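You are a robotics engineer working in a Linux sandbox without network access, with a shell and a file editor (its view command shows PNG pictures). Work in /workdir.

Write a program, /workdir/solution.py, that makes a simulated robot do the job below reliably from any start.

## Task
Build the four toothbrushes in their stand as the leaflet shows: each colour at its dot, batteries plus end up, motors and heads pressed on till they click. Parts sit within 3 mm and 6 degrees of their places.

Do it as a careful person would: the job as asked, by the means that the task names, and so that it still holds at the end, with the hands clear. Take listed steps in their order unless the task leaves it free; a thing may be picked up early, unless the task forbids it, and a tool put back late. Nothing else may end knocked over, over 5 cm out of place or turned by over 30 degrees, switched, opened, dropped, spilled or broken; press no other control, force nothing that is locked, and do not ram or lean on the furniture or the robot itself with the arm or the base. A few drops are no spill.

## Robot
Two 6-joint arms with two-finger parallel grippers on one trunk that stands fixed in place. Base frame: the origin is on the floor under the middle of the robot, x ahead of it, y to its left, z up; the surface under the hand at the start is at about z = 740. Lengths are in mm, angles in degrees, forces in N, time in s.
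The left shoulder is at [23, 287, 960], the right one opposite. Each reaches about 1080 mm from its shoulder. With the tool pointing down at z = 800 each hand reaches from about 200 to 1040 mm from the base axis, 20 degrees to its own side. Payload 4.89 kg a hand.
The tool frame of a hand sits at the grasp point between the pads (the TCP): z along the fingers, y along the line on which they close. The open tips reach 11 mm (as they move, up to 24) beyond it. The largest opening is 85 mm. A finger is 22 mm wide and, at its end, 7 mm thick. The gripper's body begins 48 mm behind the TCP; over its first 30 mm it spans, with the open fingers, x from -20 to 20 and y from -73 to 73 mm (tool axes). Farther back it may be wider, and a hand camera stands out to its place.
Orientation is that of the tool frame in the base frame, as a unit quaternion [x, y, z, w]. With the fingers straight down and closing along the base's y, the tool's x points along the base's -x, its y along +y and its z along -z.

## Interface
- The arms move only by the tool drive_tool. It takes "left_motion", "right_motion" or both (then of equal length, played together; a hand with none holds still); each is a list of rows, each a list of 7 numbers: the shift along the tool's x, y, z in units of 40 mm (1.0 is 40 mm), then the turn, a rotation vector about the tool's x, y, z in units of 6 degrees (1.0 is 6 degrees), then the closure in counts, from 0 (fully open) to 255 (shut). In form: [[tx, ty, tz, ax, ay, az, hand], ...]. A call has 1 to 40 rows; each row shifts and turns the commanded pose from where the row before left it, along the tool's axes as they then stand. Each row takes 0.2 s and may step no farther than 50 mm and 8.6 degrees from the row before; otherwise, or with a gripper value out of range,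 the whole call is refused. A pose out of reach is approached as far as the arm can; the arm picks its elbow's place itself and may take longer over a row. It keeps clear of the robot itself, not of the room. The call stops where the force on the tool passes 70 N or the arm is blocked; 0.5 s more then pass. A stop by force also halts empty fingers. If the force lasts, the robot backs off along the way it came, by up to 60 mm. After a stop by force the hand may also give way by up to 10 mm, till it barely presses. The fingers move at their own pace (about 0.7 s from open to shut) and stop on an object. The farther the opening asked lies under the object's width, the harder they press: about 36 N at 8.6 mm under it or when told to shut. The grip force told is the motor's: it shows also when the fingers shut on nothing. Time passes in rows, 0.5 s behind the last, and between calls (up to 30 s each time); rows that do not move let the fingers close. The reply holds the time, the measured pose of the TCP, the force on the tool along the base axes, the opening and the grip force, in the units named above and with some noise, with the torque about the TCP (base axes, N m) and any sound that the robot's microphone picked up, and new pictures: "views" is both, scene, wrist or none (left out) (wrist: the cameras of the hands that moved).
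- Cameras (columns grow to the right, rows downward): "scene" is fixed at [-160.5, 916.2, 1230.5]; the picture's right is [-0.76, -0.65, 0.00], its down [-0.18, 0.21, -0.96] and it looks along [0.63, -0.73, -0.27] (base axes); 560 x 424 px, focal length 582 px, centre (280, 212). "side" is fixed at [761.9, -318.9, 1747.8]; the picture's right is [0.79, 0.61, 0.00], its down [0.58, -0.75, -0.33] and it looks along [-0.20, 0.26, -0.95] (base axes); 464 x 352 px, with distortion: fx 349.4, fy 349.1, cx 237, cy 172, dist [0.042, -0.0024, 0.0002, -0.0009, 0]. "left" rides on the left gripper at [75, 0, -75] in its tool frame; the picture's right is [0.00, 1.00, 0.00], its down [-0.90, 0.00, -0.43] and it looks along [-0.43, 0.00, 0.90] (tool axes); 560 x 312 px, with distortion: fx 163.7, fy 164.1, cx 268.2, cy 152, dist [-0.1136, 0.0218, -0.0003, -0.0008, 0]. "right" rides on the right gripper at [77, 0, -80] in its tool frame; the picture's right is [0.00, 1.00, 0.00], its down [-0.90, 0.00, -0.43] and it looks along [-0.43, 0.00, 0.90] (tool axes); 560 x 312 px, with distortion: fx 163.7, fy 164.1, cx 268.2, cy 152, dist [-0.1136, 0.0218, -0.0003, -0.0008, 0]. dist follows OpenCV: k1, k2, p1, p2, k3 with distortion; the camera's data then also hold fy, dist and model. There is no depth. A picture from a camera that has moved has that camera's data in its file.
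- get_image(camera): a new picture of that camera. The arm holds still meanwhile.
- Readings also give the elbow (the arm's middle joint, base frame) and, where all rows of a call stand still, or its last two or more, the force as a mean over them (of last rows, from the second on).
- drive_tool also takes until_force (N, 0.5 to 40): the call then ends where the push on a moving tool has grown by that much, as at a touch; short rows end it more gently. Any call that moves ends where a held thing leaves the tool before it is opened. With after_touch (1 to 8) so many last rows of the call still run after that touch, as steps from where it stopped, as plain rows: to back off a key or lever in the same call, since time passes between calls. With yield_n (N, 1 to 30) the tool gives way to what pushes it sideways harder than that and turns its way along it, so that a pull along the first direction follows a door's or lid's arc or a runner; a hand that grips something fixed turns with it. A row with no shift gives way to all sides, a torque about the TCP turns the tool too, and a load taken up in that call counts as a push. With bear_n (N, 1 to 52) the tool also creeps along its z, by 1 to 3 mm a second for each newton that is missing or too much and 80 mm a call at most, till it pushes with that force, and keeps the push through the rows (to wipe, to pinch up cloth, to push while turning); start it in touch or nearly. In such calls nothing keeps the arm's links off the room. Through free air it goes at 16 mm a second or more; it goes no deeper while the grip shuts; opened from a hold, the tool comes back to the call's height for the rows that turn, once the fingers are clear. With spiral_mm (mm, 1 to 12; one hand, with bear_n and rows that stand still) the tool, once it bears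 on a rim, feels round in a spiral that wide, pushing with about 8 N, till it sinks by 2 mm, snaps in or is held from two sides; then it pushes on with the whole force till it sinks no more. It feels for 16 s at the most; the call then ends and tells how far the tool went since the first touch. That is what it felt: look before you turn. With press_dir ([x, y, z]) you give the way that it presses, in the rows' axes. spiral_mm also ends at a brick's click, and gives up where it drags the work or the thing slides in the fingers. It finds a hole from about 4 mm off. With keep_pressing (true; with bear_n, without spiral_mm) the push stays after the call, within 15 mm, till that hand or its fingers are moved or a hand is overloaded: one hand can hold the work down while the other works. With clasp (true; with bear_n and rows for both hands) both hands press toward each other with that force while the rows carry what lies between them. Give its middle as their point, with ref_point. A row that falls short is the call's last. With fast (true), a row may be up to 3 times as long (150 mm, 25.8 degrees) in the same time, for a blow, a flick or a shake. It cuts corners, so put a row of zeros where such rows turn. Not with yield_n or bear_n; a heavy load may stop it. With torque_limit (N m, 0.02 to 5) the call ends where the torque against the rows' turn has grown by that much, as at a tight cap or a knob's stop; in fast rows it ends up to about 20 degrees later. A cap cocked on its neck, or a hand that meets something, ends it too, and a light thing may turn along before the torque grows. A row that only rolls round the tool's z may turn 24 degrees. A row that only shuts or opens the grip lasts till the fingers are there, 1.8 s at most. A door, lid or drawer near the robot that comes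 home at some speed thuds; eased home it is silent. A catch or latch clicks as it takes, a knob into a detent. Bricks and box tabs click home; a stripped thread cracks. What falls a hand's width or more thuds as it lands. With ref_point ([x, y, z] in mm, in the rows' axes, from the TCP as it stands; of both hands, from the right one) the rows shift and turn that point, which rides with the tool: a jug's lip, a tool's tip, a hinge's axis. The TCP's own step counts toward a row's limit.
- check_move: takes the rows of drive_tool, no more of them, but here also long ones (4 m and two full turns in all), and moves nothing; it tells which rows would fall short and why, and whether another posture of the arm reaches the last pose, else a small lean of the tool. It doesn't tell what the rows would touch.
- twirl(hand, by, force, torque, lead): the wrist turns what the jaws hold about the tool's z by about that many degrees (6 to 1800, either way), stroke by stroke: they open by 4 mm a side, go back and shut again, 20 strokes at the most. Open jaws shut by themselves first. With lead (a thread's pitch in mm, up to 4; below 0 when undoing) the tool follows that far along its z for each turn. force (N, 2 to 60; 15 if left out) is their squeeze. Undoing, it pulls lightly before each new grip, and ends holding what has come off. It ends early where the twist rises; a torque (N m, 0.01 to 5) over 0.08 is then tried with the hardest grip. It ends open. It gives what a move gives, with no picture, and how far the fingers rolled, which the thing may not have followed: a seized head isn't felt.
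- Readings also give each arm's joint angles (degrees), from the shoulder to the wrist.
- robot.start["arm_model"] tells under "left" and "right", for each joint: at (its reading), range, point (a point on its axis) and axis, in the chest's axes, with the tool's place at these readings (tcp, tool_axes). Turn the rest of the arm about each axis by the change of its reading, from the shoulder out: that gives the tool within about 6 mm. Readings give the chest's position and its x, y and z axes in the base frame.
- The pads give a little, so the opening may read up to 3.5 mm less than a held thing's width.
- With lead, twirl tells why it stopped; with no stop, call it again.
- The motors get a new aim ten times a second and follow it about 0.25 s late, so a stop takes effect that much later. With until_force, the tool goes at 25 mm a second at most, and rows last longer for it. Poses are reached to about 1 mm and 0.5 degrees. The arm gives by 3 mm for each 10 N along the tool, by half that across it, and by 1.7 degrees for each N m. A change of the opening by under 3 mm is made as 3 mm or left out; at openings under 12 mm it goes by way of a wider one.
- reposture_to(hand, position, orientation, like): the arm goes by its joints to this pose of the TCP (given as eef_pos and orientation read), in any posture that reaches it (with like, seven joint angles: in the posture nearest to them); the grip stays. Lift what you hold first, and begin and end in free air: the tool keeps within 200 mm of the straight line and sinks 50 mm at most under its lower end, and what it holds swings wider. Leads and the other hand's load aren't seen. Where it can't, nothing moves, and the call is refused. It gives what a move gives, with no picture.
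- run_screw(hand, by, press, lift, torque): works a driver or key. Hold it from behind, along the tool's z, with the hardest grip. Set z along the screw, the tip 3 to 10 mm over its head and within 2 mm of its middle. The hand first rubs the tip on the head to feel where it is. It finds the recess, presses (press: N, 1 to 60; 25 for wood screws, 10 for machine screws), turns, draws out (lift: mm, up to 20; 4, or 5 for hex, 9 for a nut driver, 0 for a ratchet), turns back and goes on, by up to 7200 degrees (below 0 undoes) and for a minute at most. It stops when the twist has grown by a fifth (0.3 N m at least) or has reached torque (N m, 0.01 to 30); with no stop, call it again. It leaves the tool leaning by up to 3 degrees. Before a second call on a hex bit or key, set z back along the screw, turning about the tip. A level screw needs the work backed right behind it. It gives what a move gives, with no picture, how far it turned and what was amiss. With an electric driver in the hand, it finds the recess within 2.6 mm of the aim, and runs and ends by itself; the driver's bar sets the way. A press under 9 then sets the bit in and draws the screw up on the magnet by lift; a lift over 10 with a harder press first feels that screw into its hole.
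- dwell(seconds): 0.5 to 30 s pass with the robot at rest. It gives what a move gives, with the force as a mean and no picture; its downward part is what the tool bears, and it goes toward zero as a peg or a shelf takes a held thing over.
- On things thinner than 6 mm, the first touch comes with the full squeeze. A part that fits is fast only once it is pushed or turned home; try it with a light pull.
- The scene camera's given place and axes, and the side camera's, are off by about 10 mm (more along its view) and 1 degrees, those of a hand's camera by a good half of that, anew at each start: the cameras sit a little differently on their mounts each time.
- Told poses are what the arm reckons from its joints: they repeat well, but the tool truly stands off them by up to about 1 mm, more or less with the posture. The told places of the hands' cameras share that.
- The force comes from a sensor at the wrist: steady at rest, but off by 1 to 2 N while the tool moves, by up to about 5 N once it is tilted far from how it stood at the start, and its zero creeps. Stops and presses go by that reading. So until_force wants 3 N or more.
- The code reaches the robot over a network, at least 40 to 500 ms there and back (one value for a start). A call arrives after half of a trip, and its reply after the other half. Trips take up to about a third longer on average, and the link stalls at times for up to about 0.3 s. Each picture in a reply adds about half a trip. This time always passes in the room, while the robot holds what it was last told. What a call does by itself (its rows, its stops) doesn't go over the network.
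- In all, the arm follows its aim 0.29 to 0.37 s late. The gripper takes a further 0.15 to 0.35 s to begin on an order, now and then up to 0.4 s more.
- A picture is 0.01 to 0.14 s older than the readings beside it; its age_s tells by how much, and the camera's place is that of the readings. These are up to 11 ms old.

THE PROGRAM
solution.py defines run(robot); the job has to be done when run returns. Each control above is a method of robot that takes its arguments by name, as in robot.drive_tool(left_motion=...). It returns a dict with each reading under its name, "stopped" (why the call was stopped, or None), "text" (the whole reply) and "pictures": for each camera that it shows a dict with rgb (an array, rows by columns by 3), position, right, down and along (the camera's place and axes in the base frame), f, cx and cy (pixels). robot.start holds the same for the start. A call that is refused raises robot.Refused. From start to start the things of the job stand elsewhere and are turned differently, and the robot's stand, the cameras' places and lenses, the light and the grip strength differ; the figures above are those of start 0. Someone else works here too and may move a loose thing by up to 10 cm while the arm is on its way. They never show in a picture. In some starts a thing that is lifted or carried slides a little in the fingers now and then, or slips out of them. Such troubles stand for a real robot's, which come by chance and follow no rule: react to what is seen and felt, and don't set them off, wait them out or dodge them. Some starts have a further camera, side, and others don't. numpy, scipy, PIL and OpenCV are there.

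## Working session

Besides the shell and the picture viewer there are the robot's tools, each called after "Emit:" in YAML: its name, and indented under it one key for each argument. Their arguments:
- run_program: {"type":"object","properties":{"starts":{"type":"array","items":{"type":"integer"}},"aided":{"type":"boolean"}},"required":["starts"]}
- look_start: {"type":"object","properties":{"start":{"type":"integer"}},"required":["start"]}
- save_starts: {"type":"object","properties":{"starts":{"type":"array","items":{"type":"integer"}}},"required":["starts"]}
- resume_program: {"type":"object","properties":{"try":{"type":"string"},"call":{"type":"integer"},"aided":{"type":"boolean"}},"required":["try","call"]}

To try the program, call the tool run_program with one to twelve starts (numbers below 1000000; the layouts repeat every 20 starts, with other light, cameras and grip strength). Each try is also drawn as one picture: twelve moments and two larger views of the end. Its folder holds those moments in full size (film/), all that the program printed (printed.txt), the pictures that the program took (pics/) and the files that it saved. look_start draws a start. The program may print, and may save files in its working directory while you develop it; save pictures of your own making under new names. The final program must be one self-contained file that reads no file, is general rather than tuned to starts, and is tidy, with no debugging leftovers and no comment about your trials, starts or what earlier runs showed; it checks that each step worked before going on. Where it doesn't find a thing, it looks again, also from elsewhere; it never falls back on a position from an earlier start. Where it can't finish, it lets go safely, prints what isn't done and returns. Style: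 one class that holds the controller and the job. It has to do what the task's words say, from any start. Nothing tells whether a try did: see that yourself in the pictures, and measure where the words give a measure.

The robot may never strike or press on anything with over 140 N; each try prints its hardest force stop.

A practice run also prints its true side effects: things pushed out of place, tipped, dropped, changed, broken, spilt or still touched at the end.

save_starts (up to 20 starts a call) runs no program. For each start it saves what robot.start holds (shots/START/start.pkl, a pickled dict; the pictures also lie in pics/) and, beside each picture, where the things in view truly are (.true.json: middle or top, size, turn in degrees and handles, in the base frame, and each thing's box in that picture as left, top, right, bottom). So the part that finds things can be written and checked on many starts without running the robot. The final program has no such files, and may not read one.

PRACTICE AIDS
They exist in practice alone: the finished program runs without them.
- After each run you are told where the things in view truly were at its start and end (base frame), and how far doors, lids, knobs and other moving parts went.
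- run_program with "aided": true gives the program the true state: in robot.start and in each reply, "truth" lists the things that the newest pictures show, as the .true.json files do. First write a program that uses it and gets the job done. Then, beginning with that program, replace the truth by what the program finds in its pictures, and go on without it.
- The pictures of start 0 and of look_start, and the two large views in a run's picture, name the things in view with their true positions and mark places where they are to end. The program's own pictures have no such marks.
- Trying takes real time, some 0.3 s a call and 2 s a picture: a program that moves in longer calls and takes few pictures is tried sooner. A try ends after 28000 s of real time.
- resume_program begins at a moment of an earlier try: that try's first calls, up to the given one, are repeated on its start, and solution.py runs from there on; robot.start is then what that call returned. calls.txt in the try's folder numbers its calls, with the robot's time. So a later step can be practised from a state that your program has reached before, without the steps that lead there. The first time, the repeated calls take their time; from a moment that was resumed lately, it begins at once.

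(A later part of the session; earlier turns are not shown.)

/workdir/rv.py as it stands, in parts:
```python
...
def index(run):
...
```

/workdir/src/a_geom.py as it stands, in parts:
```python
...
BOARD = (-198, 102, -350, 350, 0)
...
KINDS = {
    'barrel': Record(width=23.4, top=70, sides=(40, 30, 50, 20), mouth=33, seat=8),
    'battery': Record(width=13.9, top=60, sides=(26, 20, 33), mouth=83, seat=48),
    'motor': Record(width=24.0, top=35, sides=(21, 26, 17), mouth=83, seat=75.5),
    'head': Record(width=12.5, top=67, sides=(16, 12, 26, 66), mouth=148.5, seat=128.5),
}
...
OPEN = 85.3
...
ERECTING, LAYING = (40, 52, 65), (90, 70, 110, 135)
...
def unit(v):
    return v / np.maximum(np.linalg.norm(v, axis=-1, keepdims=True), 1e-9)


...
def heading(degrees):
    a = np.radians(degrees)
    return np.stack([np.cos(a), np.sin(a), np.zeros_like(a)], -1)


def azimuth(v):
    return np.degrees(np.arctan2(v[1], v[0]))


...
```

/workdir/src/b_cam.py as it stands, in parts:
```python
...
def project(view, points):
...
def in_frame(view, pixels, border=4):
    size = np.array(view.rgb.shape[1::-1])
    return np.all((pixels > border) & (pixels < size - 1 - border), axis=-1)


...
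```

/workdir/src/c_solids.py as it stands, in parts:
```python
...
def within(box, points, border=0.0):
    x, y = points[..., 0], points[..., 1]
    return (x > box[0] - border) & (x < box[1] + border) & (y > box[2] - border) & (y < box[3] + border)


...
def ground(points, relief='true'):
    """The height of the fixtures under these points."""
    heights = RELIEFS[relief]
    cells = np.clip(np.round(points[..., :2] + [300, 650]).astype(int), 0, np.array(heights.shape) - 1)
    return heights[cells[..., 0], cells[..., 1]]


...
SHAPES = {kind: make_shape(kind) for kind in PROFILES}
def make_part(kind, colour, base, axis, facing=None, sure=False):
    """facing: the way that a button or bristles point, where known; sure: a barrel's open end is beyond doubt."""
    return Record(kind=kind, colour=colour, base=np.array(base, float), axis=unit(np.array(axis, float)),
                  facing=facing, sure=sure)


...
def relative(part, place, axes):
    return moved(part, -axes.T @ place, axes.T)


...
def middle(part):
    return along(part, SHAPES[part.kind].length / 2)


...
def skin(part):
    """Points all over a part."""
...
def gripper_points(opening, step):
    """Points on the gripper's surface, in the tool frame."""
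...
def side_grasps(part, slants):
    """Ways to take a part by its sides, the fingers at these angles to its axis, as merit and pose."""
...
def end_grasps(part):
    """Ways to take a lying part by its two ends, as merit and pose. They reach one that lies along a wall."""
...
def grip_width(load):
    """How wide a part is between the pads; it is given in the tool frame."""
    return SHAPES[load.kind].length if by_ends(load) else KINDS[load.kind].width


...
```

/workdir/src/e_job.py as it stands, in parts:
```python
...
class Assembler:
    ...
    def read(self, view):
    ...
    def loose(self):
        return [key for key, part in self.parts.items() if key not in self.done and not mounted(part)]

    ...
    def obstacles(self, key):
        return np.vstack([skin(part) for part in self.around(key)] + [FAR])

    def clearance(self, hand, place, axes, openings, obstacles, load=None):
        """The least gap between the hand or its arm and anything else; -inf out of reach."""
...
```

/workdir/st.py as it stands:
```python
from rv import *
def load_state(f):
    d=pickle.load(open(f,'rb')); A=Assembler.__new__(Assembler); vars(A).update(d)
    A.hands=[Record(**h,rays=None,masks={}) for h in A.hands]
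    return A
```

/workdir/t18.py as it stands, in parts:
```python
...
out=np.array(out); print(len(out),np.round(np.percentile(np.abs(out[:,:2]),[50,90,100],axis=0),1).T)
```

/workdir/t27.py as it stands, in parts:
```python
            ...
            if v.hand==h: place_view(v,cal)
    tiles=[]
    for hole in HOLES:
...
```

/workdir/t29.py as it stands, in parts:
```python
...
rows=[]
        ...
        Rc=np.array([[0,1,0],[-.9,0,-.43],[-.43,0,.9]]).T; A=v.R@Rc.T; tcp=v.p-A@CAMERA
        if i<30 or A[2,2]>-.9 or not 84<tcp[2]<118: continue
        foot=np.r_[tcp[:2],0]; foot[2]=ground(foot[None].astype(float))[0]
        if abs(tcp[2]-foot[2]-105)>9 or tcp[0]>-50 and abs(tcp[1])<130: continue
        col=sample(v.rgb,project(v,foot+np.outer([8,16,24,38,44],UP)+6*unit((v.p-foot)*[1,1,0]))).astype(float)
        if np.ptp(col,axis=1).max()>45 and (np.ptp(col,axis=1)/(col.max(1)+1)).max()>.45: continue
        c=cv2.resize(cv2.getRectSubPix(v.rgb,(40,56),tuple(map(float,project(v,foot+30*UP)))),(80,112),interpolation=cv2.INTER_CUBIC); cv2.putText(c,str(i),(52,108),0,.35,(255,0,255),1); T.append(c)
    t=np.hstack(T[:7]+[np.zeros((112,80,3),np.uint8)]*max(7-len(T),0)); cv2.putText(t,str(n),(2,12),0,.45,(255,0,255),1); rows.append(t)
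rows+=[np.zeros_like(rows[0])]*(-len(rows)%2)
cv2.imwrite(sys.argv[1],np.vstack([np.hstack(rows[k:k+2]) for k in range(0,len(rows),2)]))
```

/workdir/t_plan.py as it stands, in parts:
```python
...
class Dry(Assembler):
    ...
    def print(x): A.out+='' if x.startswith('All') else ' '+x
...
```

View /workdir/v/t29.png

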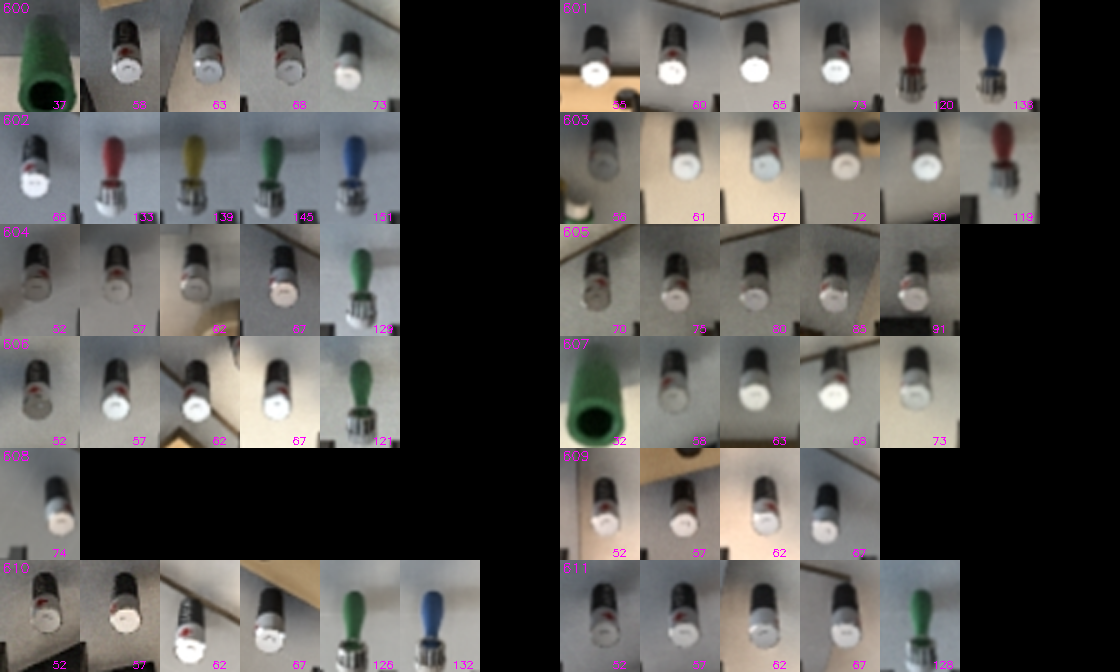

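```bash
cd /workdir && sed -e 's/not 84<tcp\[2\]<118/not 75<tcp[2]<125 or i>.55*len(V)/; s/abs(tcp\[2\]-foot\[2\]-105)>9/abs(tcp[2]-foot[2]-105)>22/; s/(40,56)/(70,98)/; s/max()>.45: continue/max()>1: continue/; s/i<30/i<48/; s/T\[:7\]/T[:14]/; s/max(7-len(T),0)/max(14-len(T),0)/; s/-len(rows)%2/0/; s/rows\[k:k+2\]/rows[k:k+1]/; s/len(rows),2)/len(rows),1)/' t29.py > t30.py && python3 t30.py v/t30.png 022 602:670:50 608:620:50; md5sum solution.py
```

```text
c3801d527e216680703862c65ef8f361  solution.py
```

View /workdir/v/t30.png

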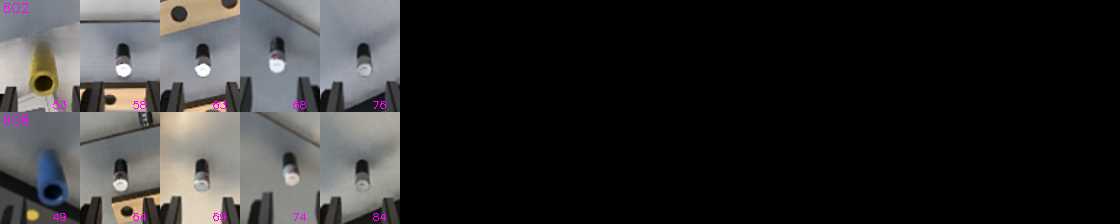

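Emit:
run_program:
  starts: [612,613,614,615,616,617,618,619]

```text
start 612: the program ran to its end; ended at 1313 s after 605 calls; force stops 0; side effects: none; picture: runs/023_start612/film.png
truly, at the start (base frame, mm): toothbrush barrel middle [692.0, 187.0, 789.0], turned 34.0 degrees; toothbrush battery middle [786.0, 275.0, 765.0], turned -63.0 degrees; toothbrush barrel middle [792.0, 193.0, 789.0], turned -114.0 degrees; toothbrush battery middle [603.0, 289.0, 765.0], turned 128.0 degrees; toothbrush barrel middle [790.0, 0.0, 789.0], turned 178.0 degrees; toothbrush battery middle [561.0, -136.0, 777.0], turned -24.0 degrees; toothbrush barrel middle [699.0, 126.0, 789.0], turned -35.0 degrees; toothbrush battery middle [566.0, -38.0, 777.0], turned -151.0 degrees; red banded motor middle [683.0, -338.0, 764.0], turned 11.0 degrees; brush head middle [609.0, -405.0, 790.0], turned -90.0 degrees; yellow banded motor middle [727.0, -465.0, 755.0], turned -113.0 degrees; brush head middle [609.0, -255.0, 790.0], turned -90.0 degrees; green banded motor middle [796.0, -257.0, 764.0], turned 113.0 degrees; brush head middle [609.0, -355.0, 790.0], turned -90.0 degrees; blue banded motor middle [850.0, -333.0, 753.0], turned -110.0 degrees; brush head middle [609.0, -305.0, 790.0], turned -90.0 degrees
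truly, at the end (base frame, mm): toothbrush barrel middle [719.0, -1.0, 797.0], turned 49.0 degrees; toothbrush battery middle [720.0, -179.0, 799.0], turned -73.0 degrees; toothbrush barrel middle [719.0, -60.0, 797.0], turned -114.0 degrees; toothbrush battery middle [719.0, -121.0, 799.0], turned 141.0 degrees; toothbrush barrel middle [719.0, -121.0, 797.0], turned -163.0 degrees; toothbrush battery middle [720.0, -1.0, 799.0], turned 23.0 degrees; toothbrush barrel middle [720.0, -180.0, 797.0], turned -65.0 degrees; toothbrush battery middle [719.0, -60.0, 799.0], turned -176.0 degrees; red banded motor middle [719.0, -1.0, 864.0], turned -90.0 degrees; brush head middle [717.0, -1.0, 918.0], turned -90.0 degrees; yellow banded motor middle [719.0, -60.0, 864.0], turned -91.0 degrees; brush head middle [717.0, -60.0, 918.0], turned -91.0 degrees; green banded motor middle [719.0, -121.0, 864.0], turned -89.0 degrees; brush head middle [717.0, -121.0, 918.0], turned -89.0 degrees; blue banded motor middle [720.0, -180.0, 864.0], turned -91.0 degrees; brush head middle [718.0, -180.0, 918.0], turned -91.0 degrees
All four toothbrushes are built.

start 613: the program ran to its end; ended at 1498 s after 694 calls; force stops 0; side effects: none; picture: runs/023_start613/film.png
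truly, at the start (base frame, mm): toothbrush barrel middle [814.0, 37.0, 752.0], turned 86.0 degrees; toothbrush battery middle [790.0, 331.0, 747.0], turned 138.0 degrees; toothbrush barrel middle [660.0, 170.0, 789.0], turned -20.0 degrees; toothbrush battery middle [611.0, 120.0, 777.0], turned -158.0 degrees; toothbrush barrel middle [765.0, 200.0, 789.0], turned 75.0 degrees; toothbrush battery middle [543.0, -42.0, 777.0], turned 142.0 degrees; toothbrush barrel middle [795.0, 129.0, 777.0], turned -124.0 degrees; toothbrush battery middle [520.0, -169.0, 777.0], turned -119.0 degrees; red banded motor middle [736.0, -241.0, 764.0], turned 149.0 degrees; brush head middle [559.0, -355.0, 790.0], turned -90.0 degrees; yellow banded motor middle [732.0, -424.0, 752.0], turned -51.0 degrees; brush head middle [559.0, -205.0, 790.0], turned -90.0 degrees; green banded motor middle [790.0, -198.0, 753.0], turned 68.0 degrees; brush head middle [559.0, -305.0, 790.0], turned -90.0 degrees; blue banded motor middle [787.0, -295.0, 753.0], turned -122.0 degrees; brush head middle [559.0, -255.0, 790.0], turned -90.0 degrees
truly, at the end (base frame, mm): toothbrush barrel middle [669.0, 50.0, 797.0], turned -43.0 degrees; toothbrush battery middle [669.0, -131.0, 799.0], turned 63.0 degrees; toothbrush barrel middle [669.0, -10.0, 797.0], turned -2.0 degrees; toothbrush battery middle [670.0, 49.0, 799.0], turned -143.0 degrees; toothbrush barrel middle [669.0, -70.0, 797.0], turned 69.0 degrees; toothbrush battery middle [670.0, -10.0, 799.0], turned 168.0 degrees; toothbrush barrel middle [669.0, -130.0, 797.0], turned -108.0 degrees; toothbrush battery middle [670.0, -70.0, 799.0], turned -116.0 degrees; red banded motor middle [669.0, 50.0, 864.0], turned -90.0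 degrees; brush head middle [668.0, 49.0, 918.0], turned -90.0 degrees; yellow banded motor middle [669.0, -10.0, 864.0], turned -92.0 degrees; brush head middle [668.0, -10.0, 918.0], turned -90.0 degrees; green banded motor middle [669.0, -70.0, 864.0], turned -90.0 degrees; brush head middle [668.0, -70.0, 918.0], turned -91.0 degrees; blue banded motor middle [669.0, -130.0, 864.0], turned -89.0 degrees; brush head middle [668.0, -130.0, 918.0], turned -90.0 degrees
Setback: the barrel has slipped.
All four toothbrushes are built.

start 614: the program ran to its end; ended at 1358 s after 634 calls; force stops 0; side effects: none; picture: runs/023_start614/film.png
truly, at the start (base frame, mm): toothbrush barrel middle [744.0, 288.0, 777.0], turned 158.0 degrees; toothbrush battery middle [515.0, 520.0, 765.0], turned -49.0 degrees; toothbrush barrel middle [718.0, 222.0, 789.0], turned 34.0 degrees; toothbrush battery middle [646.0, 478.0, 765.0], turned -166.0 degrees; toothbrush barrel middle [598.0, 315.0, 789.0], turned 123.0 degrees; toothbrush battery middle [515.0, 246.0, 777.0], turned -148.0 degrees; toothbrush barrel middle [688.0, 309.0, 789.0], turned -135.0 degrees; toothbrush battery middle [508.0, 26.0, 777.0], turned 140.0 degrees; red banded motor middle [703.0, -76.0, 764.0], turned 7.0 degrees; brush head middle [509.0, -205.0, 790.0], turned -90.0 degrees; yellow banded motor middle [671.0, -286.0, 752.0], turned 56.0 degrees; brush head middle [509.0, -55.0, 790.0], turned -90.0 degrees; green banded motor middle [577.0, -44.0, 764.0], turned 40.0 degrees; brush head middle [509.0, -155.0, 790.0], turned -90.0 degrees; blue banded motor middle [696.0, -128.0, 764.0], turned 41.0 degrees; brush head middle [509.0, -105.0, 790.0], turned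 -90.0 degrees
truly, at the end (base frame, mm): toothbrush barrel middle [620.0, 199.0, 797.0], turned 144.0 degrees; toothbrush battery middle [620.0, 199.0, 799.0], turned -80.0 degrees; toothbrush barrel middle [620.0, 139.0, 797.0], turned 34.0 degrees; toothbrush battery middle [620.0, 139.0, 799.0], turned 174.0 degrees; toothbrush barrel middle [619.0, 79.0, 797.0], turned 115.0 degrees; toothbrush battery middle [619.0, 79.0, 799.0], turned -146.0 degrees; toothbrush barrel middle [620.0, 20.0, 797.0], turned -134.0 degrees; toothbrush battery middle [620.0, 20.0, 799.0], turned 169.0 degrees; red banded motor middle [620.0, 199.0, 864.0], turned -90.0 degrees; brush head middle [618.0, 199.0, 918.0], turned -90.0 degrees; yellow banded motor middle [620.0, 139.0, 864.0], turned -89.0 degrees; brush head middle [618.0, 139.0, 918.0], turned -92.0 degrees; green banded motor middle [619.0, 79.0, 864.0], turned -92.0 degrees; brush head middle [618.0, 79.0, 918.0], turned -90.0 degrees; blue banded motor middle [620.0, 20.0, 864.0], turned -89.0 degrees; brush head middle [618.0, 20.0, 918.0], turned -91.0 degrees
All four toothbrushes are built.

start 615: the program ran to its end; ended at 1482 s after 686 calls; force stops 0; side effects: none; picture: runs/023_start615/film.png
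truly, at the start (base frame, mm): toothbrush barrel middle [742.0, 98.0, 789.0], turned -113.0 degrees; toothbrush battery middle [493.0, 306.0, 777.0], turned 116.0 degrees; toothbrush barrel middle [811.0, 287.0, 752.0], turned 87.0 degrees; toothbrush battery middle [488.0, 118.0, 777.0], turned -100.0 degrees; toothbrush barrel middle [821.0, 192.0, 752.0], turned 91.0 degrees; toothbrush battery middle [569.0, -13.0, 777.0], turned 91.0 degrees; toothbrush barrel middle [634.0, 190.0, 789.0], turned 165.0 degrees; toothbrush battery middle [529.0, 216.0, 777.0], turned 14.0 degrees; red banded motor middle [731.0, -170.0, 764.0], turned 175.0 degrees; brush head middle [559.0, -305.0, 790.0], turned -90.0 degrees; yellow banded motor middle [717.0, -359.0, 753.0], turned 19.0 degrees; brush head middle [559.0, -155.0, 790.0], turned -90.0 degrees; green banded motor middle [618.0, -144.0, 764.0], turned 74.0 degrees; brush head middle [559.0, -255.0, 790.0], turned -90.0 degrees; blue banded motor middle [799.0, -289.0, 752.0], turned 0.0 degrees; brush head middle [559.0, -205.0, 790.0], turned -90.0 degrees
truly, at the end (base frame, mm): toothbrush barrel middle [670.0, 100.0, 797.0], turned -98.0 degrees; toothbrush battery middle [670.0, -80.0, 799.0], turned 119.0 degrees; toothbrush barrel middle [669.0, 40.0, 797.0], turned 175.0 degrees; toothbrush battery middle [669.0, -20.0, 799.0], turned -77.0 degrees; toothbrush barrel middle [669.0, -19.0, 797.0], turned 70.0 degrees; toothbrush battery middle [670.0, 100.0, 799.0], turned 113.0 degrees; toothbrush barrel middle [670.0, -80.0, 797.0], turned -178.0 degrees; toothbrush battery middle [669.0, 41.0, 799.0], turned 22.0 degrees; red banded motor middle [670.0, 100.0, 864.0], turned -90.0 degrees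; brush head middle [668.0, 100.0, 918.0], turned -90.0 degrees; yellow banded motor middle [669.0, 40.0, 864.0], turned -87.0 degrees; brush head middle [667.0, 40.0, 918.0], turned -90.0 degrees; green banded motor middle [669.0, -19.0, 864.0], turned -89.0 degrees; brush head middle [668.0, -19.0, 918.0], turned -90.0 degrees; blue banded motor middle [670.0, -80.0, 864.0], turned -87.0 degrees; brush head middle [668.0, -80.0, 918.0], turned -91.0 degrees
All four toothbrushes are built.

start 616: the program ran to its end; ended at 1491 s after 624 calls; force stops 0; side effects: none; picture: runs/023_start616/film.png
truly, at the start (base frame, mm): toothbrush barrel middle [856.0, -98.0, 789.0], turned 37.0 degrees; toothbrush battery middle [544.0, 174.0, 747.0], turned 90.0 degrees; toothbrush barrel middle [846.0, -18.0, 789.0], turned 113.0 degrees; toothbrush battery middle [642.0, -116.0, 777.0], turned -67.0 degrees; toothbrush barrel middle [861.0, -199.0, 789.0], turned -105.0 degrees; toothbrush battery middle [592.0, 81.0, 777.0], turned -26.0 degrees; toothbrush barrel middle [885.0, 148.0, 778.0], turned -12.0 degrees; toothbrush battery middle [724.0, 172.0, 777.0], turned 163.0 degrees; red banded motor middle [763.0, -307.0, 764.0], turned 61.0 degrees; brush head middle [659.0, -405.0, 790.0], turned -90.0 degrees; yellow banded motor middle [850.0, -471.0, 752.0], turned -79.0 degrees; brush head middle [659.0, -255.0, 790.0], turned -90.0 degrees; green banded motor middle [853.0, -279.0, 764.0], turned -68.0 degrees; brush head middle [659.0, -355.0, 790.0], turned -90.0 degrees; blue banded motor middle [762.0, -370.0, 766.0], turned 139.0 degrees; brush head middle [659.0, -305.0, 790.0], turned -90.0 degrees
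truly, at the end (base frame, mm): toothbrush barrel middle [769.0, 0.0, 797.0], turned 21.0 degrees; toothbrush battery middle [770.0, -60.0, 799.0], turned -178.0 degrees; toothbrush barrel middle [770.0, -60.0, 797.0], turned 100.0 degrees; toothbrush battery middle [769.0, 0.0, 799.0], turned -78.0 degrees; toothbrush barrel middle [769.0, -120.0, 797.0], turned -107.0 degrees; toothbrush battery middle [770.0, -181.0, 799.0], turned -60.0 degrees; toothbrush barrel middle [770.0, -180.0, 797.0], turned -11.0 degrees; toothbrush battery middle [768.0, -119.0, 799.0], turned 136.0 degrees; red banded motor middle [769.0, 0.0, 864.0], turned -90.0 degrees; brush head middle [767.0, 0.0, 918.0], turned -90.0 degrees; yellow banded motor middle [770.0, -60.0, 864.0], turned -89.0 degrees; brush head middle [768.0, -60.0, 918.0], turned -90.0 degrees; green banded motor middle [769.0, -120.0, 864.0], turned -91.0 degrees; brush head middle [767.0, -120.0, 918.0], turned -91.0 degrees; blue banded motor middle [770.0, -180.0, 864.0], turned -93.0 degrees; brush head middle [768.0, -180.0, 918.0], turned -90.0 degrees
All four toothbrushes are built.

start 617: the program ran to its end; ended at 1648 s after 741 calls; force stops 0; side effects: none; picture: runs/023_start617/film.png
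truly, at the start (base frame, mm): toothbrush barrel middle [723.0, 19.0, 752.0], turned 93.0 degrees; toothbrush battery middle [419.0, 369.0, 777.0], turned 122.0 degrees; toothbrush barrel middle [640.0, 244.0, 789.0], turned 84.0 degrees; toothbrush battery middle [671.0, 436.0, 765.0], turned -87.0 degrees; toothbrush barrel middle [652.0, 83.0, 789.0], turned 133.0 degrees; toothbrush battery middle [489.0, 245.0, 777.0], turned -136.0 degrees; toothbrush barrel middle [695.0, 105.0, 777.0], turned 98.0 degrees; toothbrush battery middle [491.0, -34.0, 777.0], turned -138.0 degrees; red banded motor middle [692.0, -141.0, 752.0], turned -95.0 degrees; brush head middle [459.0, -255.0, 790.0], turned -90.0 degrees; yellow banded motor middle [690.0, -277.0, 753.0], turned 42.0 degrees; brush head middle [459.0, -105.0, 790.0], turned -90.0 degrees; green banded motor middle [540.0, -103.0, 764.0], turned -23.0 degrees; brush head middle [459.0, -205.0, 790.0], turned -90.0 degrees; blue banded motor middle [750.0, -200.0, 752.0], turned 28.0 degrees; brush head middle [459.0, -155.0, 790.0], turned -90.0 degrees
truly, at the end (base frame, mm): toothbrush barrel middle [569.0, 149.0, 797.0], turned 126.0 degrees; toothbrush battery middle [569.0, 90.0, 799.0], turned 111.0 degrees; toothbrush barrel middle [570.0, 90.0, 797.0], turned 84.0 degrees; toothbrush battery middle [589.0, 193.0, 759.0], turned -91.0 degrees; toothbrush barrel middle [569.0, 29.0, 797.0], turned 147.0 degrees; toothbrush battery middle [569.0, 30.0, 799.0], turned -131.0 degrees; toothbrush barrel middle [570.0, -30.0, 797.0], turned 99.0 degrees; red banded motor middle [569.0, 149.0, 864.0], turned -89.0 degrees; brush head middle [568.0, 149.0, 918.0], turned -90.0 degrees; yellow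 banded motor middle [570.0, 90.0, 864.0], turned -90.0 degrees; brush head middle [568.0, 90.0, 918.0], turned -92.0 degrees; green banded motor middle [569.0, 29.0, 864.0], turned -88.0 degrees; brush head middle [567.0, 29.0, 918.0], turned -91.0 degrees; blue banded motor middle [750.0, -200.0, 752.0], turned 28.0 degrees; brush head middle [459.0, -155.0, 790.0], turned -90.0 degrees
Setback: the battery has slipped.
Setback: the blue battery is not where it was.
Setback: the blue battery cannot be taken as it lies.
Setback: the blue battery cannot be taken as it lies.
Setback: the blue battery cannot be taken as it lies.
Setback: the blue battery cannot be taken as it lies.
Setback: the blue battery cannot be taken as it lies.
Setback: the blue battery cannot be taken as it lies.
Setback: the blue battery is not where it was.
Setback: the blue battery is not where it was.
Setback: the blue battery is not where it was.
Setback: the blue battery is not where it was.
Setback: the blue battery is not to be found.
Setback: the blue battery is not to be found.
Setback: the motor has slipped.
Setback: the fingers missed the yellow motor.
Setback: the yellow motor is not where it was.
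Not fitted: blue battery, blue motor, blue head.

start 618: the program ran to its end; ended at 1264 s after 578 calls; force stops 0; side effects: none; picture: runs/023_start618/film.png
truly, at the start (base frame, mm): toothbrush barrel middle [750.0, 283.0, 789.0], turned -90.0 degrees; toothbrush battery middle [486.0, 128.0, 777.0], turned 138.0 degrees; toothbrush barrel middle [790.0, 143.0, 777.0], turned -173.0 degrees; toothbrush battery middle [580.0, 414.0, 765.0], turned 119.0 degrees; toothbrush barrel middle [737.0, 216.0, 789.0], turned 106.0 degrees; toothbrush battery middle [596.0, 245.0, 777.0], turned -63.0 degrees; toothbrush barrel middle [656.0, 196.0, 789.0], turned 17.0 degrees; toothbrush battery middle [472.0, 328.0, 777.0], turned -74.0 degrees; red banded motor middle [789.0, -218.0, 753.0], turned -64.0 degrees; brush head middle [559.0, -305.0, 790.0], turned -90.0 degrees; yellow banded motor middle [715.0, -454.0, 752.0], turned 59.0 degrees; brush head middle [559.0, -155.0, 790.0], turned -90.0 degrees; green banded motor middle [696.0, -155.0, 794.0], turned -90.0 degrees; brush head middle [559.0, -255.0, 790.0], turned -90.0 degrees; blue banded motor middle [765.0, -280.0, 764.0], turned -30.0 degrees; brush head middle [559.0, -205.0, 790.0], turned -90.0 degrees
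truly, at the end (base frame, mm): toothbrush barrel middle [669.0, 100.0, 797.0], turned -88.0 degrees; toothbrush battery middle [670.0, 101.0, 799.0], turned 156.0 degrees; toothbrush barrel middle [670.0, 40.0, 797.0], turned -156.0 degrees; toothbrush battery middle [670.0, -80.0, 799.0], turned 99.0 degrees; toothbrush barrel middle [670.0, -20.0, 797.0], turned 105.0 degrees; toothbrush battery middle [670.0, 40.0, 799.0], turned -59.0 degrees; toothbrush barrel middle [670.0, -80.0, 797.0], turned 32.0 degrees; toothbrush battery middle [670.0, -20.0, 799.0], turned -87.0 degrees; red banded motor middle [669.0, 100.0, 864.0], turned -92.0 degrees; brush head middle [668.0, 100.0, 918.0], turned -91.0 degrees; yellow banded motor middle [670.0, 40.0, 864.0], turned -90.0 degrees; brush head middle [668.0, 40.0, 918.0], turned -91.0 degrees; green banded motor middle [670.0, -20.0, 864.0], turned -91.0 degrees; brush head middle [668.0, -20.0, 918.0], turned -90.0 degrees; blue banded motor middle [670.0, -80.0, 864.0], turned -90.0 degrees; brush head middle [668.0, -80.0, 918.0], turned -90.0 degrees
All four toothbrushes are built.

start 619: the program ran to its end; ended at 1332 s after 655 calls; force stops 0; side effects: none; picture: runs/023_start619/film.png
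truly, at the start (base frame, mm): toothbrush barrel middle [787.0, 88.0, 777.0], turned -58.0 degrees; toothbrush battery middle [578.0, -111.0, 777.0], turned 144.0 degrees; toothbrush barrel middle [828.0, 224.0, 752.0], turned -88.0 degrees; toothbrush battery middle [653.0, 318.0, 765.0], turned 107.0 degrees; toothbrush barrel middle [792.0, -206.0, 777.0], turned -58.0 degrees; toothbrush battery middle [516.0, 213.0, 777.0], turned 109.0 degrees; toothbrush barrel middle [745.0, 144.0, 789.0], turned 79.0 degrees; toothbrush battery middle [607.0, 309.0, 765.0], turned -178.0 degrees; red banded motor middle [748.0, -296.0, 764.0], turned 151.0 degrees; brush head middle [559.0, -405.0, 790.0], turned -90.0 degrees; yellow banded motor middle [731.0, -492.0, 752.0], turned 138.0 degrees; brush head middle [559.0, -255.0, 790.0], turned -90.0 degrees; green banded motor middle [626.0, -261.0, 764.0], turned 0.0 degrees; brush head middle [559.0, -355.0, 790.0], turned -90.0 degrees; blue banded motor middle [804.0, -359.0, 752.0], turned 28.0 degrees; brush head middle [559.0, -305.0, 790.0], turned -90.0 degrees
truly, at the end (base frame, mm): toothbrush barrel middle [669.0, 0.0, 797.0], turned -40.0 degrees; toothbrush battery middle [669.0, 0.0, 799.0], turned 130.0 degrees; toothbrush barrel middle [669.0, -60.0, 797.0], turned -179.0 degrees; toothbrush battery middle [670.0, -180.0, 799.0], turned 106.0 degrees; toothbrush barrel middle [670.0, -120.0, 797.0], turned -58.0 degrees; toothbrush battery middle [669.0, -120.0, 799.0], turned 94.0 degrees; toothbrush barrel middle [669.0, -180.0, 797.0], turned 94.0 degrees; toothbrush battery middle [669.0, -59.0, 799.0], turned -170.0 degrees; red banded motor middle [669.0, 0.0, 864.0], turned -90.0 degrees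; brush head middle [668.0, 0.0, 918.0], turned -90.0 degrees; yellow banded motor middle [669.0, -60.0, 864.0], turned -90.0 degrees; brush head middle [668.0, -60.0, 918.0], turned -91.0 degrees; green banded motor middle [670.0, -120.0, 864.0], turned -91.0 degrees; brush head middle [668.0, -120.0, 918.0], turned -90.0 degrees; blue banded motor middle [669.0, -180.0, 864.0], turned -90.0 degrees; brush head middle [667.0, -180.0, 918.0], turned -90.0 degrees
All four toothbrushes are built.
```

```bash
cd /workdir; cat t25.py; cat > t31.py <<'EOF'
s=open('t27.py').read(); a=s.index("    tiles=[]")
exec(s[:a]+'''    P=np.array([19,133.5,7.]); C=[(np.linalg.norm(v.p-P),i,v) for i,v in enumerate(V) if in_frame(v,project(v,P),30) and unit(v.p-P)[2]>.6 and np.linalg.norm(v.p-P)<240 and 62<i<150]
    names=[f for f in sorted(glob.glob(f'runs/{sys.argv[2]}_start{n}/pics/*.json')) if '/000_' not in f]
    print([(i,names[i].split('/')[-1][:3]) for _,i,v in C])
    for _,i,v in C[:12]:
        c=cv2.resize(cv2.getRectSubPix(v.rgb,(130,110),tuple(map(float,project(v,P)))),None,fx=2,fy=2,interpolation=cv2.INTER_CUBIC); cv2.putText(c,names[i].split('/')[-1][:3],(2,14),0,.5,(255,0,255),1); rows.append(c)
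rows+=[np.zeros_like(rows[0])]*(-len(rows)%4)
cv2.imwrite(sys.argv[1],np.vstack([np.hstack(rows[k:k+4]) for k in range(0,len(rows),4)]))
''')
EOF
python3 t31.py v/t31.png 023 617:569:149
```

```text
from st import *
A=load_state('runs/020_start521/state_972.pkl'); key=('head','green')
def show(P,p): return 'NONE' if P.goal is None else f"{'up' if getattr(P.goal,'upright',0) else 'lay'}{P.merit:.0f}"
print('521:',show(A.plan(key,True),A.parts[key]))
del A.parts[key]
for kind in KINDS:
    r=KINDS[kind].width/2; L=SHAPES[kind].length; out=[]
    for name,mid,az in (('front0',(-48-r,0),90),('front4',(-52-r,0),90),('front8',(-56-r,0),90),('front15deg',(-48-r-L/2*.26,0),75),('front30deg',(-48-r-L/2*.5,0),60),('end',(-10,125+r),0),('back',(32+r,0),90),('rack',(11-r,-240),90),('ontop',(-30,0),90)):
        ax=heading(az); k=(kind,'x'); A.parts[k]=make_part(kind,'green',np.r_[mid,r+33*(name=='ontop')]-ax*L/2,ax,sure=True)
        out.append(name+':'+show(A.plan(k,False),A.parts[k])); del A.parts[k]
    print(kind,' '.join(out),flush=True)
[(65, '289'), (67, '293'), (75, '333'), (77, '337'), (78, '339'), (79, '341'), (80, '343'), (81, '345'), (82, '348'), (83, '350'), (84, '352'), (85, '354'), (86, '356'), (87, '359'), (88, '361'), (89, '364'), (90, '366'), (91, '368'), (92, '371'), (93, '373'), (94, '375'), (95, '377'), (96, '379'), (98, '383'), (100, '388'), (102, '392'), (104, '396'), (105, '399'), (106, '401'), (107, '404'), (108, '406'), (109, '408'), (110, '410'), (112, '415'), (114, '419'), (115, '422'), (116, '424'), (118, '428'), (119, '430')]
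```

View /workdir/v/t31.png

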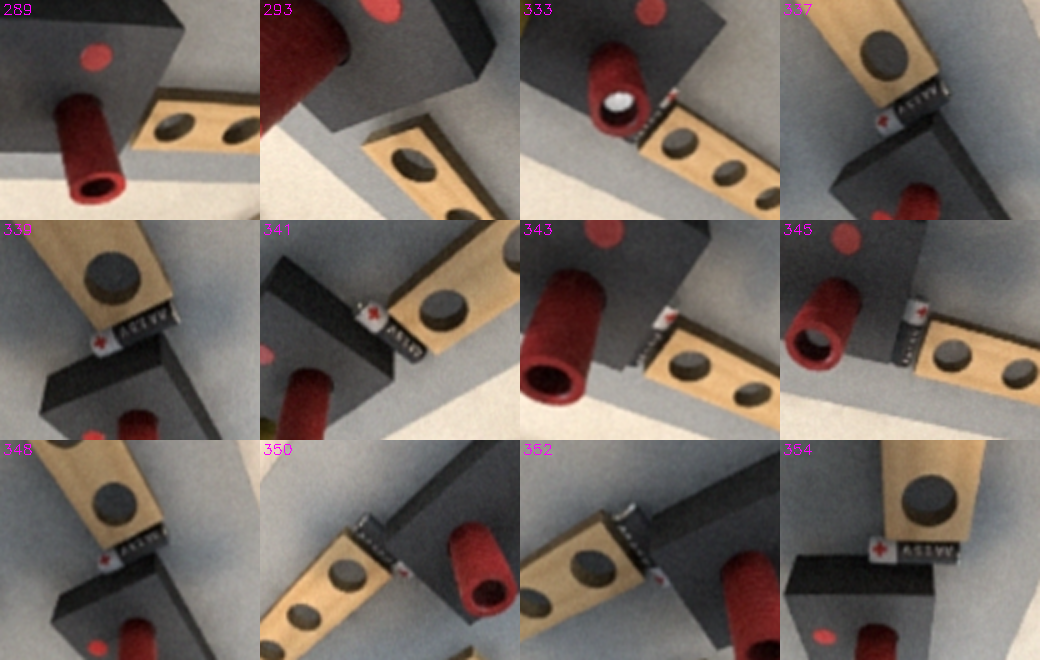

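```bash
cd /workdir && sed -n 14,135p src/c_solids.py
```

```text
def make_reliefs():
    """Height maps of the fixtures: within the doubt about their edges, and widened for close work and for travel."""
    grid = plane_grid(np.arange(-300, 400), np.arange(-650, 650), 0)
    solid = np.full(grid.shape[:2], TABLE[4], np.float32)
    for box in FIXTURES:
        solid[within(box, grid)] = box[4]
    true = solid.copy()
    for x, y, floor, radius in WELLS:
        true[np.hypot(grid[..., 0] - x, grid[..., 1] - y) < radius] = floor
    return {'true': true, 'shrunk': cv2.erode(true, np.ones((3, 3))), 'grown': cv2.dilate(true, np.ones((5, 5))),
            'close': cv2.dilate(solid, np.ones((5, 5))), 'wide': cv2.dilate(solid, np.ones((25, 25)))}


def ground(points, relief='true'):
    """The height of the fixtures under these points."""
    heights = RELIEFS[relief]
    cells = np.clip(np.round(points[..., :2] + [300, 650]).astype(int), 0, np.array(heights.shape) - 1)
    return heights[cells[..., 0], cells[..., 1]]


def make_shape(kind):
    """Short rings that make up a part's surface, and the circles on which it may rest."""
    profile, rings = PROFILES[kind], []
    for (s0, r0, surface), (s1, r1, _) in zip(profile, profile[1:]):
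        length = np.hypot(s1 - s0, r1 - r0)
        count = int(np.ceil(length / 5))
        for t in (np.arange(count) + 0.5) / count:
            rings.append((s0 + t * (s1 - s0), r0 + t * (r1 - r0), (r0 - r1) / length, (s1 - s0) / length,
                          length / count, surface))
    s, r, endwise, outward, width, surface = map(np.array, zip(*rings))
    corners = np.array([point[:2] for point in profile], float)
    rests = np.array([circle[:2] for circle in (*rings, *profile) if circle[-1] != 'tuft'], float)
    return Record(s=s, r=r, endwise=endwise, outward=outward, width=width, surface=surface, corners=corners, rests=rests,
                  length=corners[-1, 0], middle=np.average(s[surface == 'paint'], weights=r[surface == 'paint']))


RELIEFS = make_reliefs()
SHAPES = {kind: make_shape(kind) for kind in PROFILES}


def make_part(kind, colour, base, axis, facing=None, sure=False):
    """facing: the way that a button or bristles point, where known; sure: a barrel's open end is beyond doubt."""
    return Record(kind=kind, colour=colour, base=np.array(base, float), axis=unit(np.array(axis, float)),
                  facing=facing, sure=sure)


def moved(part, place, axes):
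    """A part that is given in a frame with this place and these axes, as seen from outside that frame."""
    facing = None if part.facing is None else axes @ part.facing
    return make_part(part.kind, part.colour, place + axes @ part.base, axes @ part.axis, facing, part.sure)


def relative(part, place, axes):
    return moved(part, -axes.T @ place, axes.T)


def along(part, s):
    return part.base + np.multiply.outer(s, part.axis)


def middle(part):
    return along(part, SHAPES[part.kind].length / 2)


def tilt(part):
    return angle_between(part.axis, UP)


def mounted(part):
    """Whether a part sits on top of a barrel or a motor."""
    return min(part.base[2], middle(part)[2]) > 65 and tilt(part) < 10


def radius_at(kind, s):
    corners = SHAPES[kind].corners
    return np.interp(s, corners[:, 0] + 1e-6 * np.arange(len(corners)), corners[:, 1], left=0, right=0)


def spokes(axis, degrees):
    """Directions square to an axis."""
    first = unit(np.cross(axis, UP if abs(axis[2]) < 0.7 else [0.0, 1.0, 0.0]))
    return heading(degrees)[..., :2] @ [first, np.cross(axis, first)]


def skin(part):
    """Points all over a part."""
    shape = SHAPES[part.kind]
    s, r = np.r_[shape.s, shape.corners[:, 0]], np.r_[shape.r, shape.corners[:, 1]]
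    points = (along(part, s)[:, None] + r[:, None, None] * spokes(part.axis, np.arange(0, 360, 30))).reshape(-1, 3)
    if part.kind == 'head':
        ways = spokes(part.axis, np.arange(0, 360, 30)) if part.facing is None else part.facing[None]
        tips = along(part, np.array([64, 74]))[:, None] + MARKS['head'][1] * ways
        points = np.vstack([points, tips.reshape(-1, 3)])
    return points


def depth_inside(part, points):
    s = (points - part.base) @ part.axis
    off = np.linalg.norm(points - along(part, s), axis=-1)
    return np.minimum(radius_at(part.kind, s) - off, np.minimum(s, SHAPES[part.kind].length - s))


def in_sight(eye, points, parts):
    """The share of points that neither the fixtures nor these parts hide from an eye."""
    lines = points[:, None] + unit(eye - points)[:, None] * np.arange(12, 120, 6)[:, None]
    hidden = lines[..., 2] < ground(lines)
    for part in parts:
        hidden |= depth_inside(part, lines) > -5
    return 1 - hidden.any(1).mean()


def height_over_ground(kind, bases, axes):
    """The gaps under parts in these poses. At an edge, the level that fits better counts."""
    s, r = SHAPES[kind].rests.T[..., None]
    lowest = bases[:, None] + s * axes[:, None] + r * unit(axes * axes[:, 2:] - UP)[:, None]
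    gaps = [(lowest[..., 2] - ground(lowest, relief)).min(1) for relief in ('shrunk', 'grown')]
    return np.where(np.abs(gaps[0]) < np.abs(gaps[1]) + 1, *gaps)


def leaflet_frame(pose):
```

```bash
cd /workdir && sed -n 160,256p src/c_solids.py; cat st.py; ls runs/021_start533/state_*.pkl | tr '\n' ' ' | sed 's/runs.021_start533.state_//g'
```

```text
    tip, half = -finger_reach(opening), opening / 2
    outer = np.interp(back, [tip + 3, tip + 6, tip + 44, 66, 100, 110],
                      [half + 7.5, half + 13, half + 32, max(half + 32, 67), 69, 41])
    thick = np.interp(back, [tip + 35, tip + 40, 72, 80], [11, 20, 20, 40])
    parts = np.stack([x - thick, np.maximum(y - outer, np.minimum(half - y, 48 - back)), tip - back, back - 200], -1)
    body = np.linalg.norm(np.maximum(parts, 0), axis=-1) + np.minimum(parts.max(-1), 0)
    return np.minimum(body, np.minimum(box_gap(points, (52, -18, -128), (104, 18, -66)),
                                       box_gap(points, (-52, -20, -130), (60, 20, -80))))


@lru_cache(64)
def gripper_points(opening, step):
    """Points on the gripper's surface, in the tool frame."""
    lattice = np.stack(np.meshgrid(np.arange(-54, 108, step), np.arange(-76, 77, step),
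                                   np.arange(finger_reach(opening), -180, -step)), -1).reshape(-1, 3)
    gap = gripper_gap(lattice, opening)
    shell = lattice[(gap > 0) & (gap <= step)]
    slope = np.stack([gripper_gap(shell + e, opening) - gripper_gap(shell - e, opening) for e in np.eye(3) / 2], -1)
    shell -= unit(slope) * (gripper_gap(shell, opening) / np.maximum(np.linalg.norm(slope, axis=1), 1))[:, None]
    corners = np.stack(np.meshgrid([-11, -4, 4, 11], np.outer([-1, 1], opening / 2 + np.array([0, 7.5])).ravel(),
                                   finger_reach(opening)), -1).reshape(-1, 3)
    return np.vstack([corners, shell[np.abs(gripper_gap(shell, opening)) < 1]])


def make_arm(model, chest):
    """The lengths of an arm, which has a turret, two links in one plane and a wrist that is set off from it."""
    points, side = np.array(model['point']) + chest, np.array(model['axis'][1])
    tcp, fingers = np.array(model['tcp']) + chest, np.array(model['tool_axes'][2])
    hand = (tcp - points[5]) @ fingers
    wrist = tcp - hand * fingers

    def in_plane(a, b):
        return np.linalg.norm(np.cross(a - b, side))

    return Record(base=points[0], upper=in_plane(points[1], points[3]), fore=in_plane(points[3], points[4]),
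                  link=in_plane(points[4], wrist), hand=hand, offset=(wrist - points[0]) @ side,
                  spin=model['range'][6][1] - 8)


def posture(arm, place, fingers):
    """An arm with its elbow up: the tool's y at zero spin and balls round its links; None out of reach."""
    wrist = place - arm.hand * fingers
    radius = max(np.linalg.norm((wrist - arm.base)[:2]), 200)
    ahead = heading(azimuth(wrist - arm.base) - np.degrees(np.arcsin(arm.offset / radius)))
    side = np.array([-ahead[1], ahead[0], 0])
    link = unit(np.cross(fingers, side))
    knee = wrist - arm.link * link
    end = knee - arm.offset * side
    span = np.linalg.norm(end - arm.base)
    cramped = span < 220 or min(wrist[0], knee[0]) < arm.base[0] + 140
    if cramped or span > arm.upper + arm.fore - 8 or abs(fingers @ side) > 0.85:
        return None
    line = (end - arm.base) / span
    forward = (arm.upper ** 2 - arm.fore ** 2 + span ** 2) / (2 * span)
    elbow = arm.base + forward * line + np.sqrt(arm.upper ** 2 - forward ** 2) * np.cross(line, side)
    balls = np.vstack([np.linspace(wrist + 45 * fingers, wrist - 15 * fingers, 3), (wrist + knee) / 2,
                       np.linspace(knee + 0.15 * arm.offset * side, end - 0.15 * arm.offset * side, 6),
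                       np.linspace(end, elbow, 8)[1:5]])
    return Record(across=np.cross(link, fingers), balls=balls, radius=46, stretch=span / (arm.upper + arm.fore))


def spin_of(stance, axes):
    """The angle of the wrist's last joint."""
    return np.degrees(np.arctan2(np.cross(stance.across, axes[:, 1]) @ axes[:, 2], stance.across @ axes[:, 1]))


def way_out(axes):
    """Upwards in the plane of the fingers."""
    return unit(UP - axes[2, 1] * axes[:, 1])


def top_grasps(part):
    """Ways to take a part from its top end, as merit and pose. The pads keep off a button and bristles."""
    front = spokes(part.axis, 0.0) if part.facing is None else part.facing
    angles = {'motor': (-40, -30, -15, 0, 15, 30, 40), 'head': (0,)}.get(part.kind, range(-90, 90, 15))
    for angle, flip in product(angles, (0, 180)):
        across = turn(part.axis, angle + flip) @ np.cross(front, part.axis)
        yield 0.0, along(part, KINDS[part.kind].top), tool_axes(-part.axis, unit(across))


def side_grasps(part, slants):
    """Ways to take a part by its sides, the fingers at these angles to its axis, as merit and pose."""
    kind = KINDS[part.kind]
    if abs(part.axis[2]) > 0.85:
        sides = [(0, side) for side in spokes(part.axis, np.arange(0, 360, 30))]
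    else:
        sides = [(roll, turn(part.axis, roll) @ unit(UP - part.axis[2] * part.axis)) for roll in (0, -14, 14, -28, 28)]
    for (rank, slant), (roll, side), flip in product(enumerate(slants), sides, (1, -1)):
        fingers = -np.cos(np.radians(slant)) * part.axis - np.sin(np.radians(slant)) * side
        axes = tool_axes(fingers, flip * np.cross(part.axis, side))
        corner = finger_reach(kind.width) * fingers - 11 * np.sign(np.round(axes[:, 0] @ side, 3)) * axes[:, 0]
        for (order, s), bite in product(enumerate(kind.sides), (0.72, 0.5, 0.3)):
            if fingers[2] < -0.55:
                merit = 5 * (bite - 0.72) - 0.3 * rank - 0.15 * order - abs(roll) / 25
                yield merit, along(part, s) - bite * kind.width / 2 * side - corner, axes


from rv import *
def load_state(f):
    d=pickle.load(open(f,'rb')); A=Assembler.__new__(Assembler); vars(A).update(d)
    A.hands=[Record(**h,rays=None,masks={}) for h in A.hands]
    return A
114.pkl 130.pkl 147.pkl 172.pkl 197.pkl 221.pkl 248.pkl 272.pkl 283.pkl 292.pkl 301.pkl 310.pkl 320.pkl 337.pkl 355.pkl 372.pkl 397.pkl 417.pkl 445.pkl 461.pkl 478.pkl 509.pkl 525.pkl 558.pkl 576.pkl 593.pkl 622.pkl 64.pkl 650.pkl 679.pkl 708.pkl 90.pkl 
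```

```bash
cd /workdir && cat > t32.py <<'EOF'
# share of plausible rest poses of a dropped part that can be taken
from st import *
ST={'barrel':114,'battery':272,'motor':509,'head':650}
def poses(kind,A,N,rng):
    r=KINDS[kind].width/2; L=SHAPES[kind].length; O=A.obstacles(None); out=[]
    def mk(m,az): ax=heading(az); return make_part(kind,'green',np.r_[m,r]-ax*L/2,ax,sure=True)
    def free(p):
        S=skin(p); S=S[S[:,2]>-.5]; return (S[:,2]-ground(S)).min()>-.6 and cdist(S[::3],O[::2]).min()>2 and within(BOARD,middle(p))
    while len(out)<N:
        m=np.array([rng.normal(-25,55),rng.uniform(-190,190)]); az=rng.uniform(0,360)
        if not free(mk(m,az)): continue
        d=heading(az+90)[:2]; hit=False
        for _ in range(int(rng.exponential(60))):
            if not free(mk(m+d,az)): hit=True; break
            m=m+d
        if hit and rng.random()<.6:
            to=np.round(az/90)*90
            for t in np.linspace(0,1,12)[1:]:
                a=az+t*(to-az); ok=[m+k*heading(a+90)[:2] for k in np.arange(4,-2.1,-1) if free(mk(m+k*heading(a+90)[:2],a))]
                if not ok: break
                m,last=ok[0],a
            else: az=last
            if not free(mk(m,az)): continue
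        out.append(mk(m,az))
    return out
def takeable(A,p,grasps,O):
    for merit,place,axes in sorted(grasps,key=lambda g:-g[0]):
        w=grip_width(relative(p,place,axes)); op=min(w+7,OPEN)
        pts=place+gripper_points(round(op),8)@axes.T
        if (pts[:,2]-ground(pts,'close')).min()<-1.5: continue
        if any(A.clearance(h,place,axes,(op,w),O)>0 for h in A.hands): return True
    return False
def state(kind):
    A=load_state(f'runs/021_start533/state_{ST[kind]}.pkl')
    for k in A.loose():
        if k[0]!='head': del A.parts[k]
    return A
if __name__=='__main__':
  for kind in sys.argv[1:]:
    A=state(kind); O=A.obstacles(None); bad=[]; t=time.time(); P=poses(kind,A,300,np.random.default_rng(1))
    for p in P:
        if not takeable(A,p,[*side_grasps(p,LAYING),*[g for g in end_grasps(p) if g[2][2,2]<-.9]],O): bad.append(p)
    pickle.dump(bad,open(f'v/bad_{kind}.pkl','wb'))
    print(kind,len(bad),'of',len(P),f'{time.time()-t:.0f}s',' '.join(f'({middle(p)[0]:.0f},{middle(p)[1]:.0f},{azimuth(p.axis)%180:.0f})' for p in bad[:22]),flush=True)
EOF
(timeout 560 python3 t32.py barrel head > /tmp/a.txt 2>&1 & timeout 560 python3 t32.py battery motor > /tmp/b.txt 2>&1; wait); cat /tmp/a.txt /tmp/b.txt | cut -c1-420
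```

```text
barrel 16 of 300 13s (-1,-179,90) (-102,-189,132) (44,95,90) (-90,-208,118) (-114,-156,0) (-32,-136,0) (-141,-204,58) (-100,-183,36) (-71,-102,71) (-5,174,90) (44,-109,90) (-1,-169,90) (-1,-169,90) (-6,170,90) (-7,182,88) (-32,-137,180)
head 16 of 300 19s (0,-179,90) (-98,-212,118) (-32,-136,0) (0,-172,90) (-100,-183,36) (-5,173,90) (43,-109,90) (-66,-175,80) (-96,-215,125) (-60,58,80) (0,-185,90) (-4,164,83) (0,-171,90) (0,-170,90) (-65,-145,83) (-0,170,90)
battery 25 of 300 12s (-1,175,90) (-44,-132,0) (-42,-132,180) (54,131,47) (-93,-210,118) (-37,-132,0) (-66,90,114) (-68,42,60) (49,-57,62) (-141,-204,58) (4,-171,90) (-38,-133,2) (-100,-183,36) (-1,168,90) (50,5,60) (4,-159,90) (-95,-134,3) (-6,185,78) (-1,172,90) (-63,106,110) (-42,-132,0) (-91,-212,125)
motor 22 of 300 18s (-1,-179,90) (-60,-76,102) (-103,-190,132) (-90,-208,118) (62,82,47) (55,-60,62) (-141,-204,58) (56,1,60) (44,-109,90) (-49,144,169) (-97,-245,90) (-6,-137,0) (-73,-164,33) (44,105,108) (-17,-136,2) (-1,-169,90) (-1,-169,90) (-124,-156,0) (-60,-4,107) (-59,3,105) (-70,55,67) (59,119,54)
```

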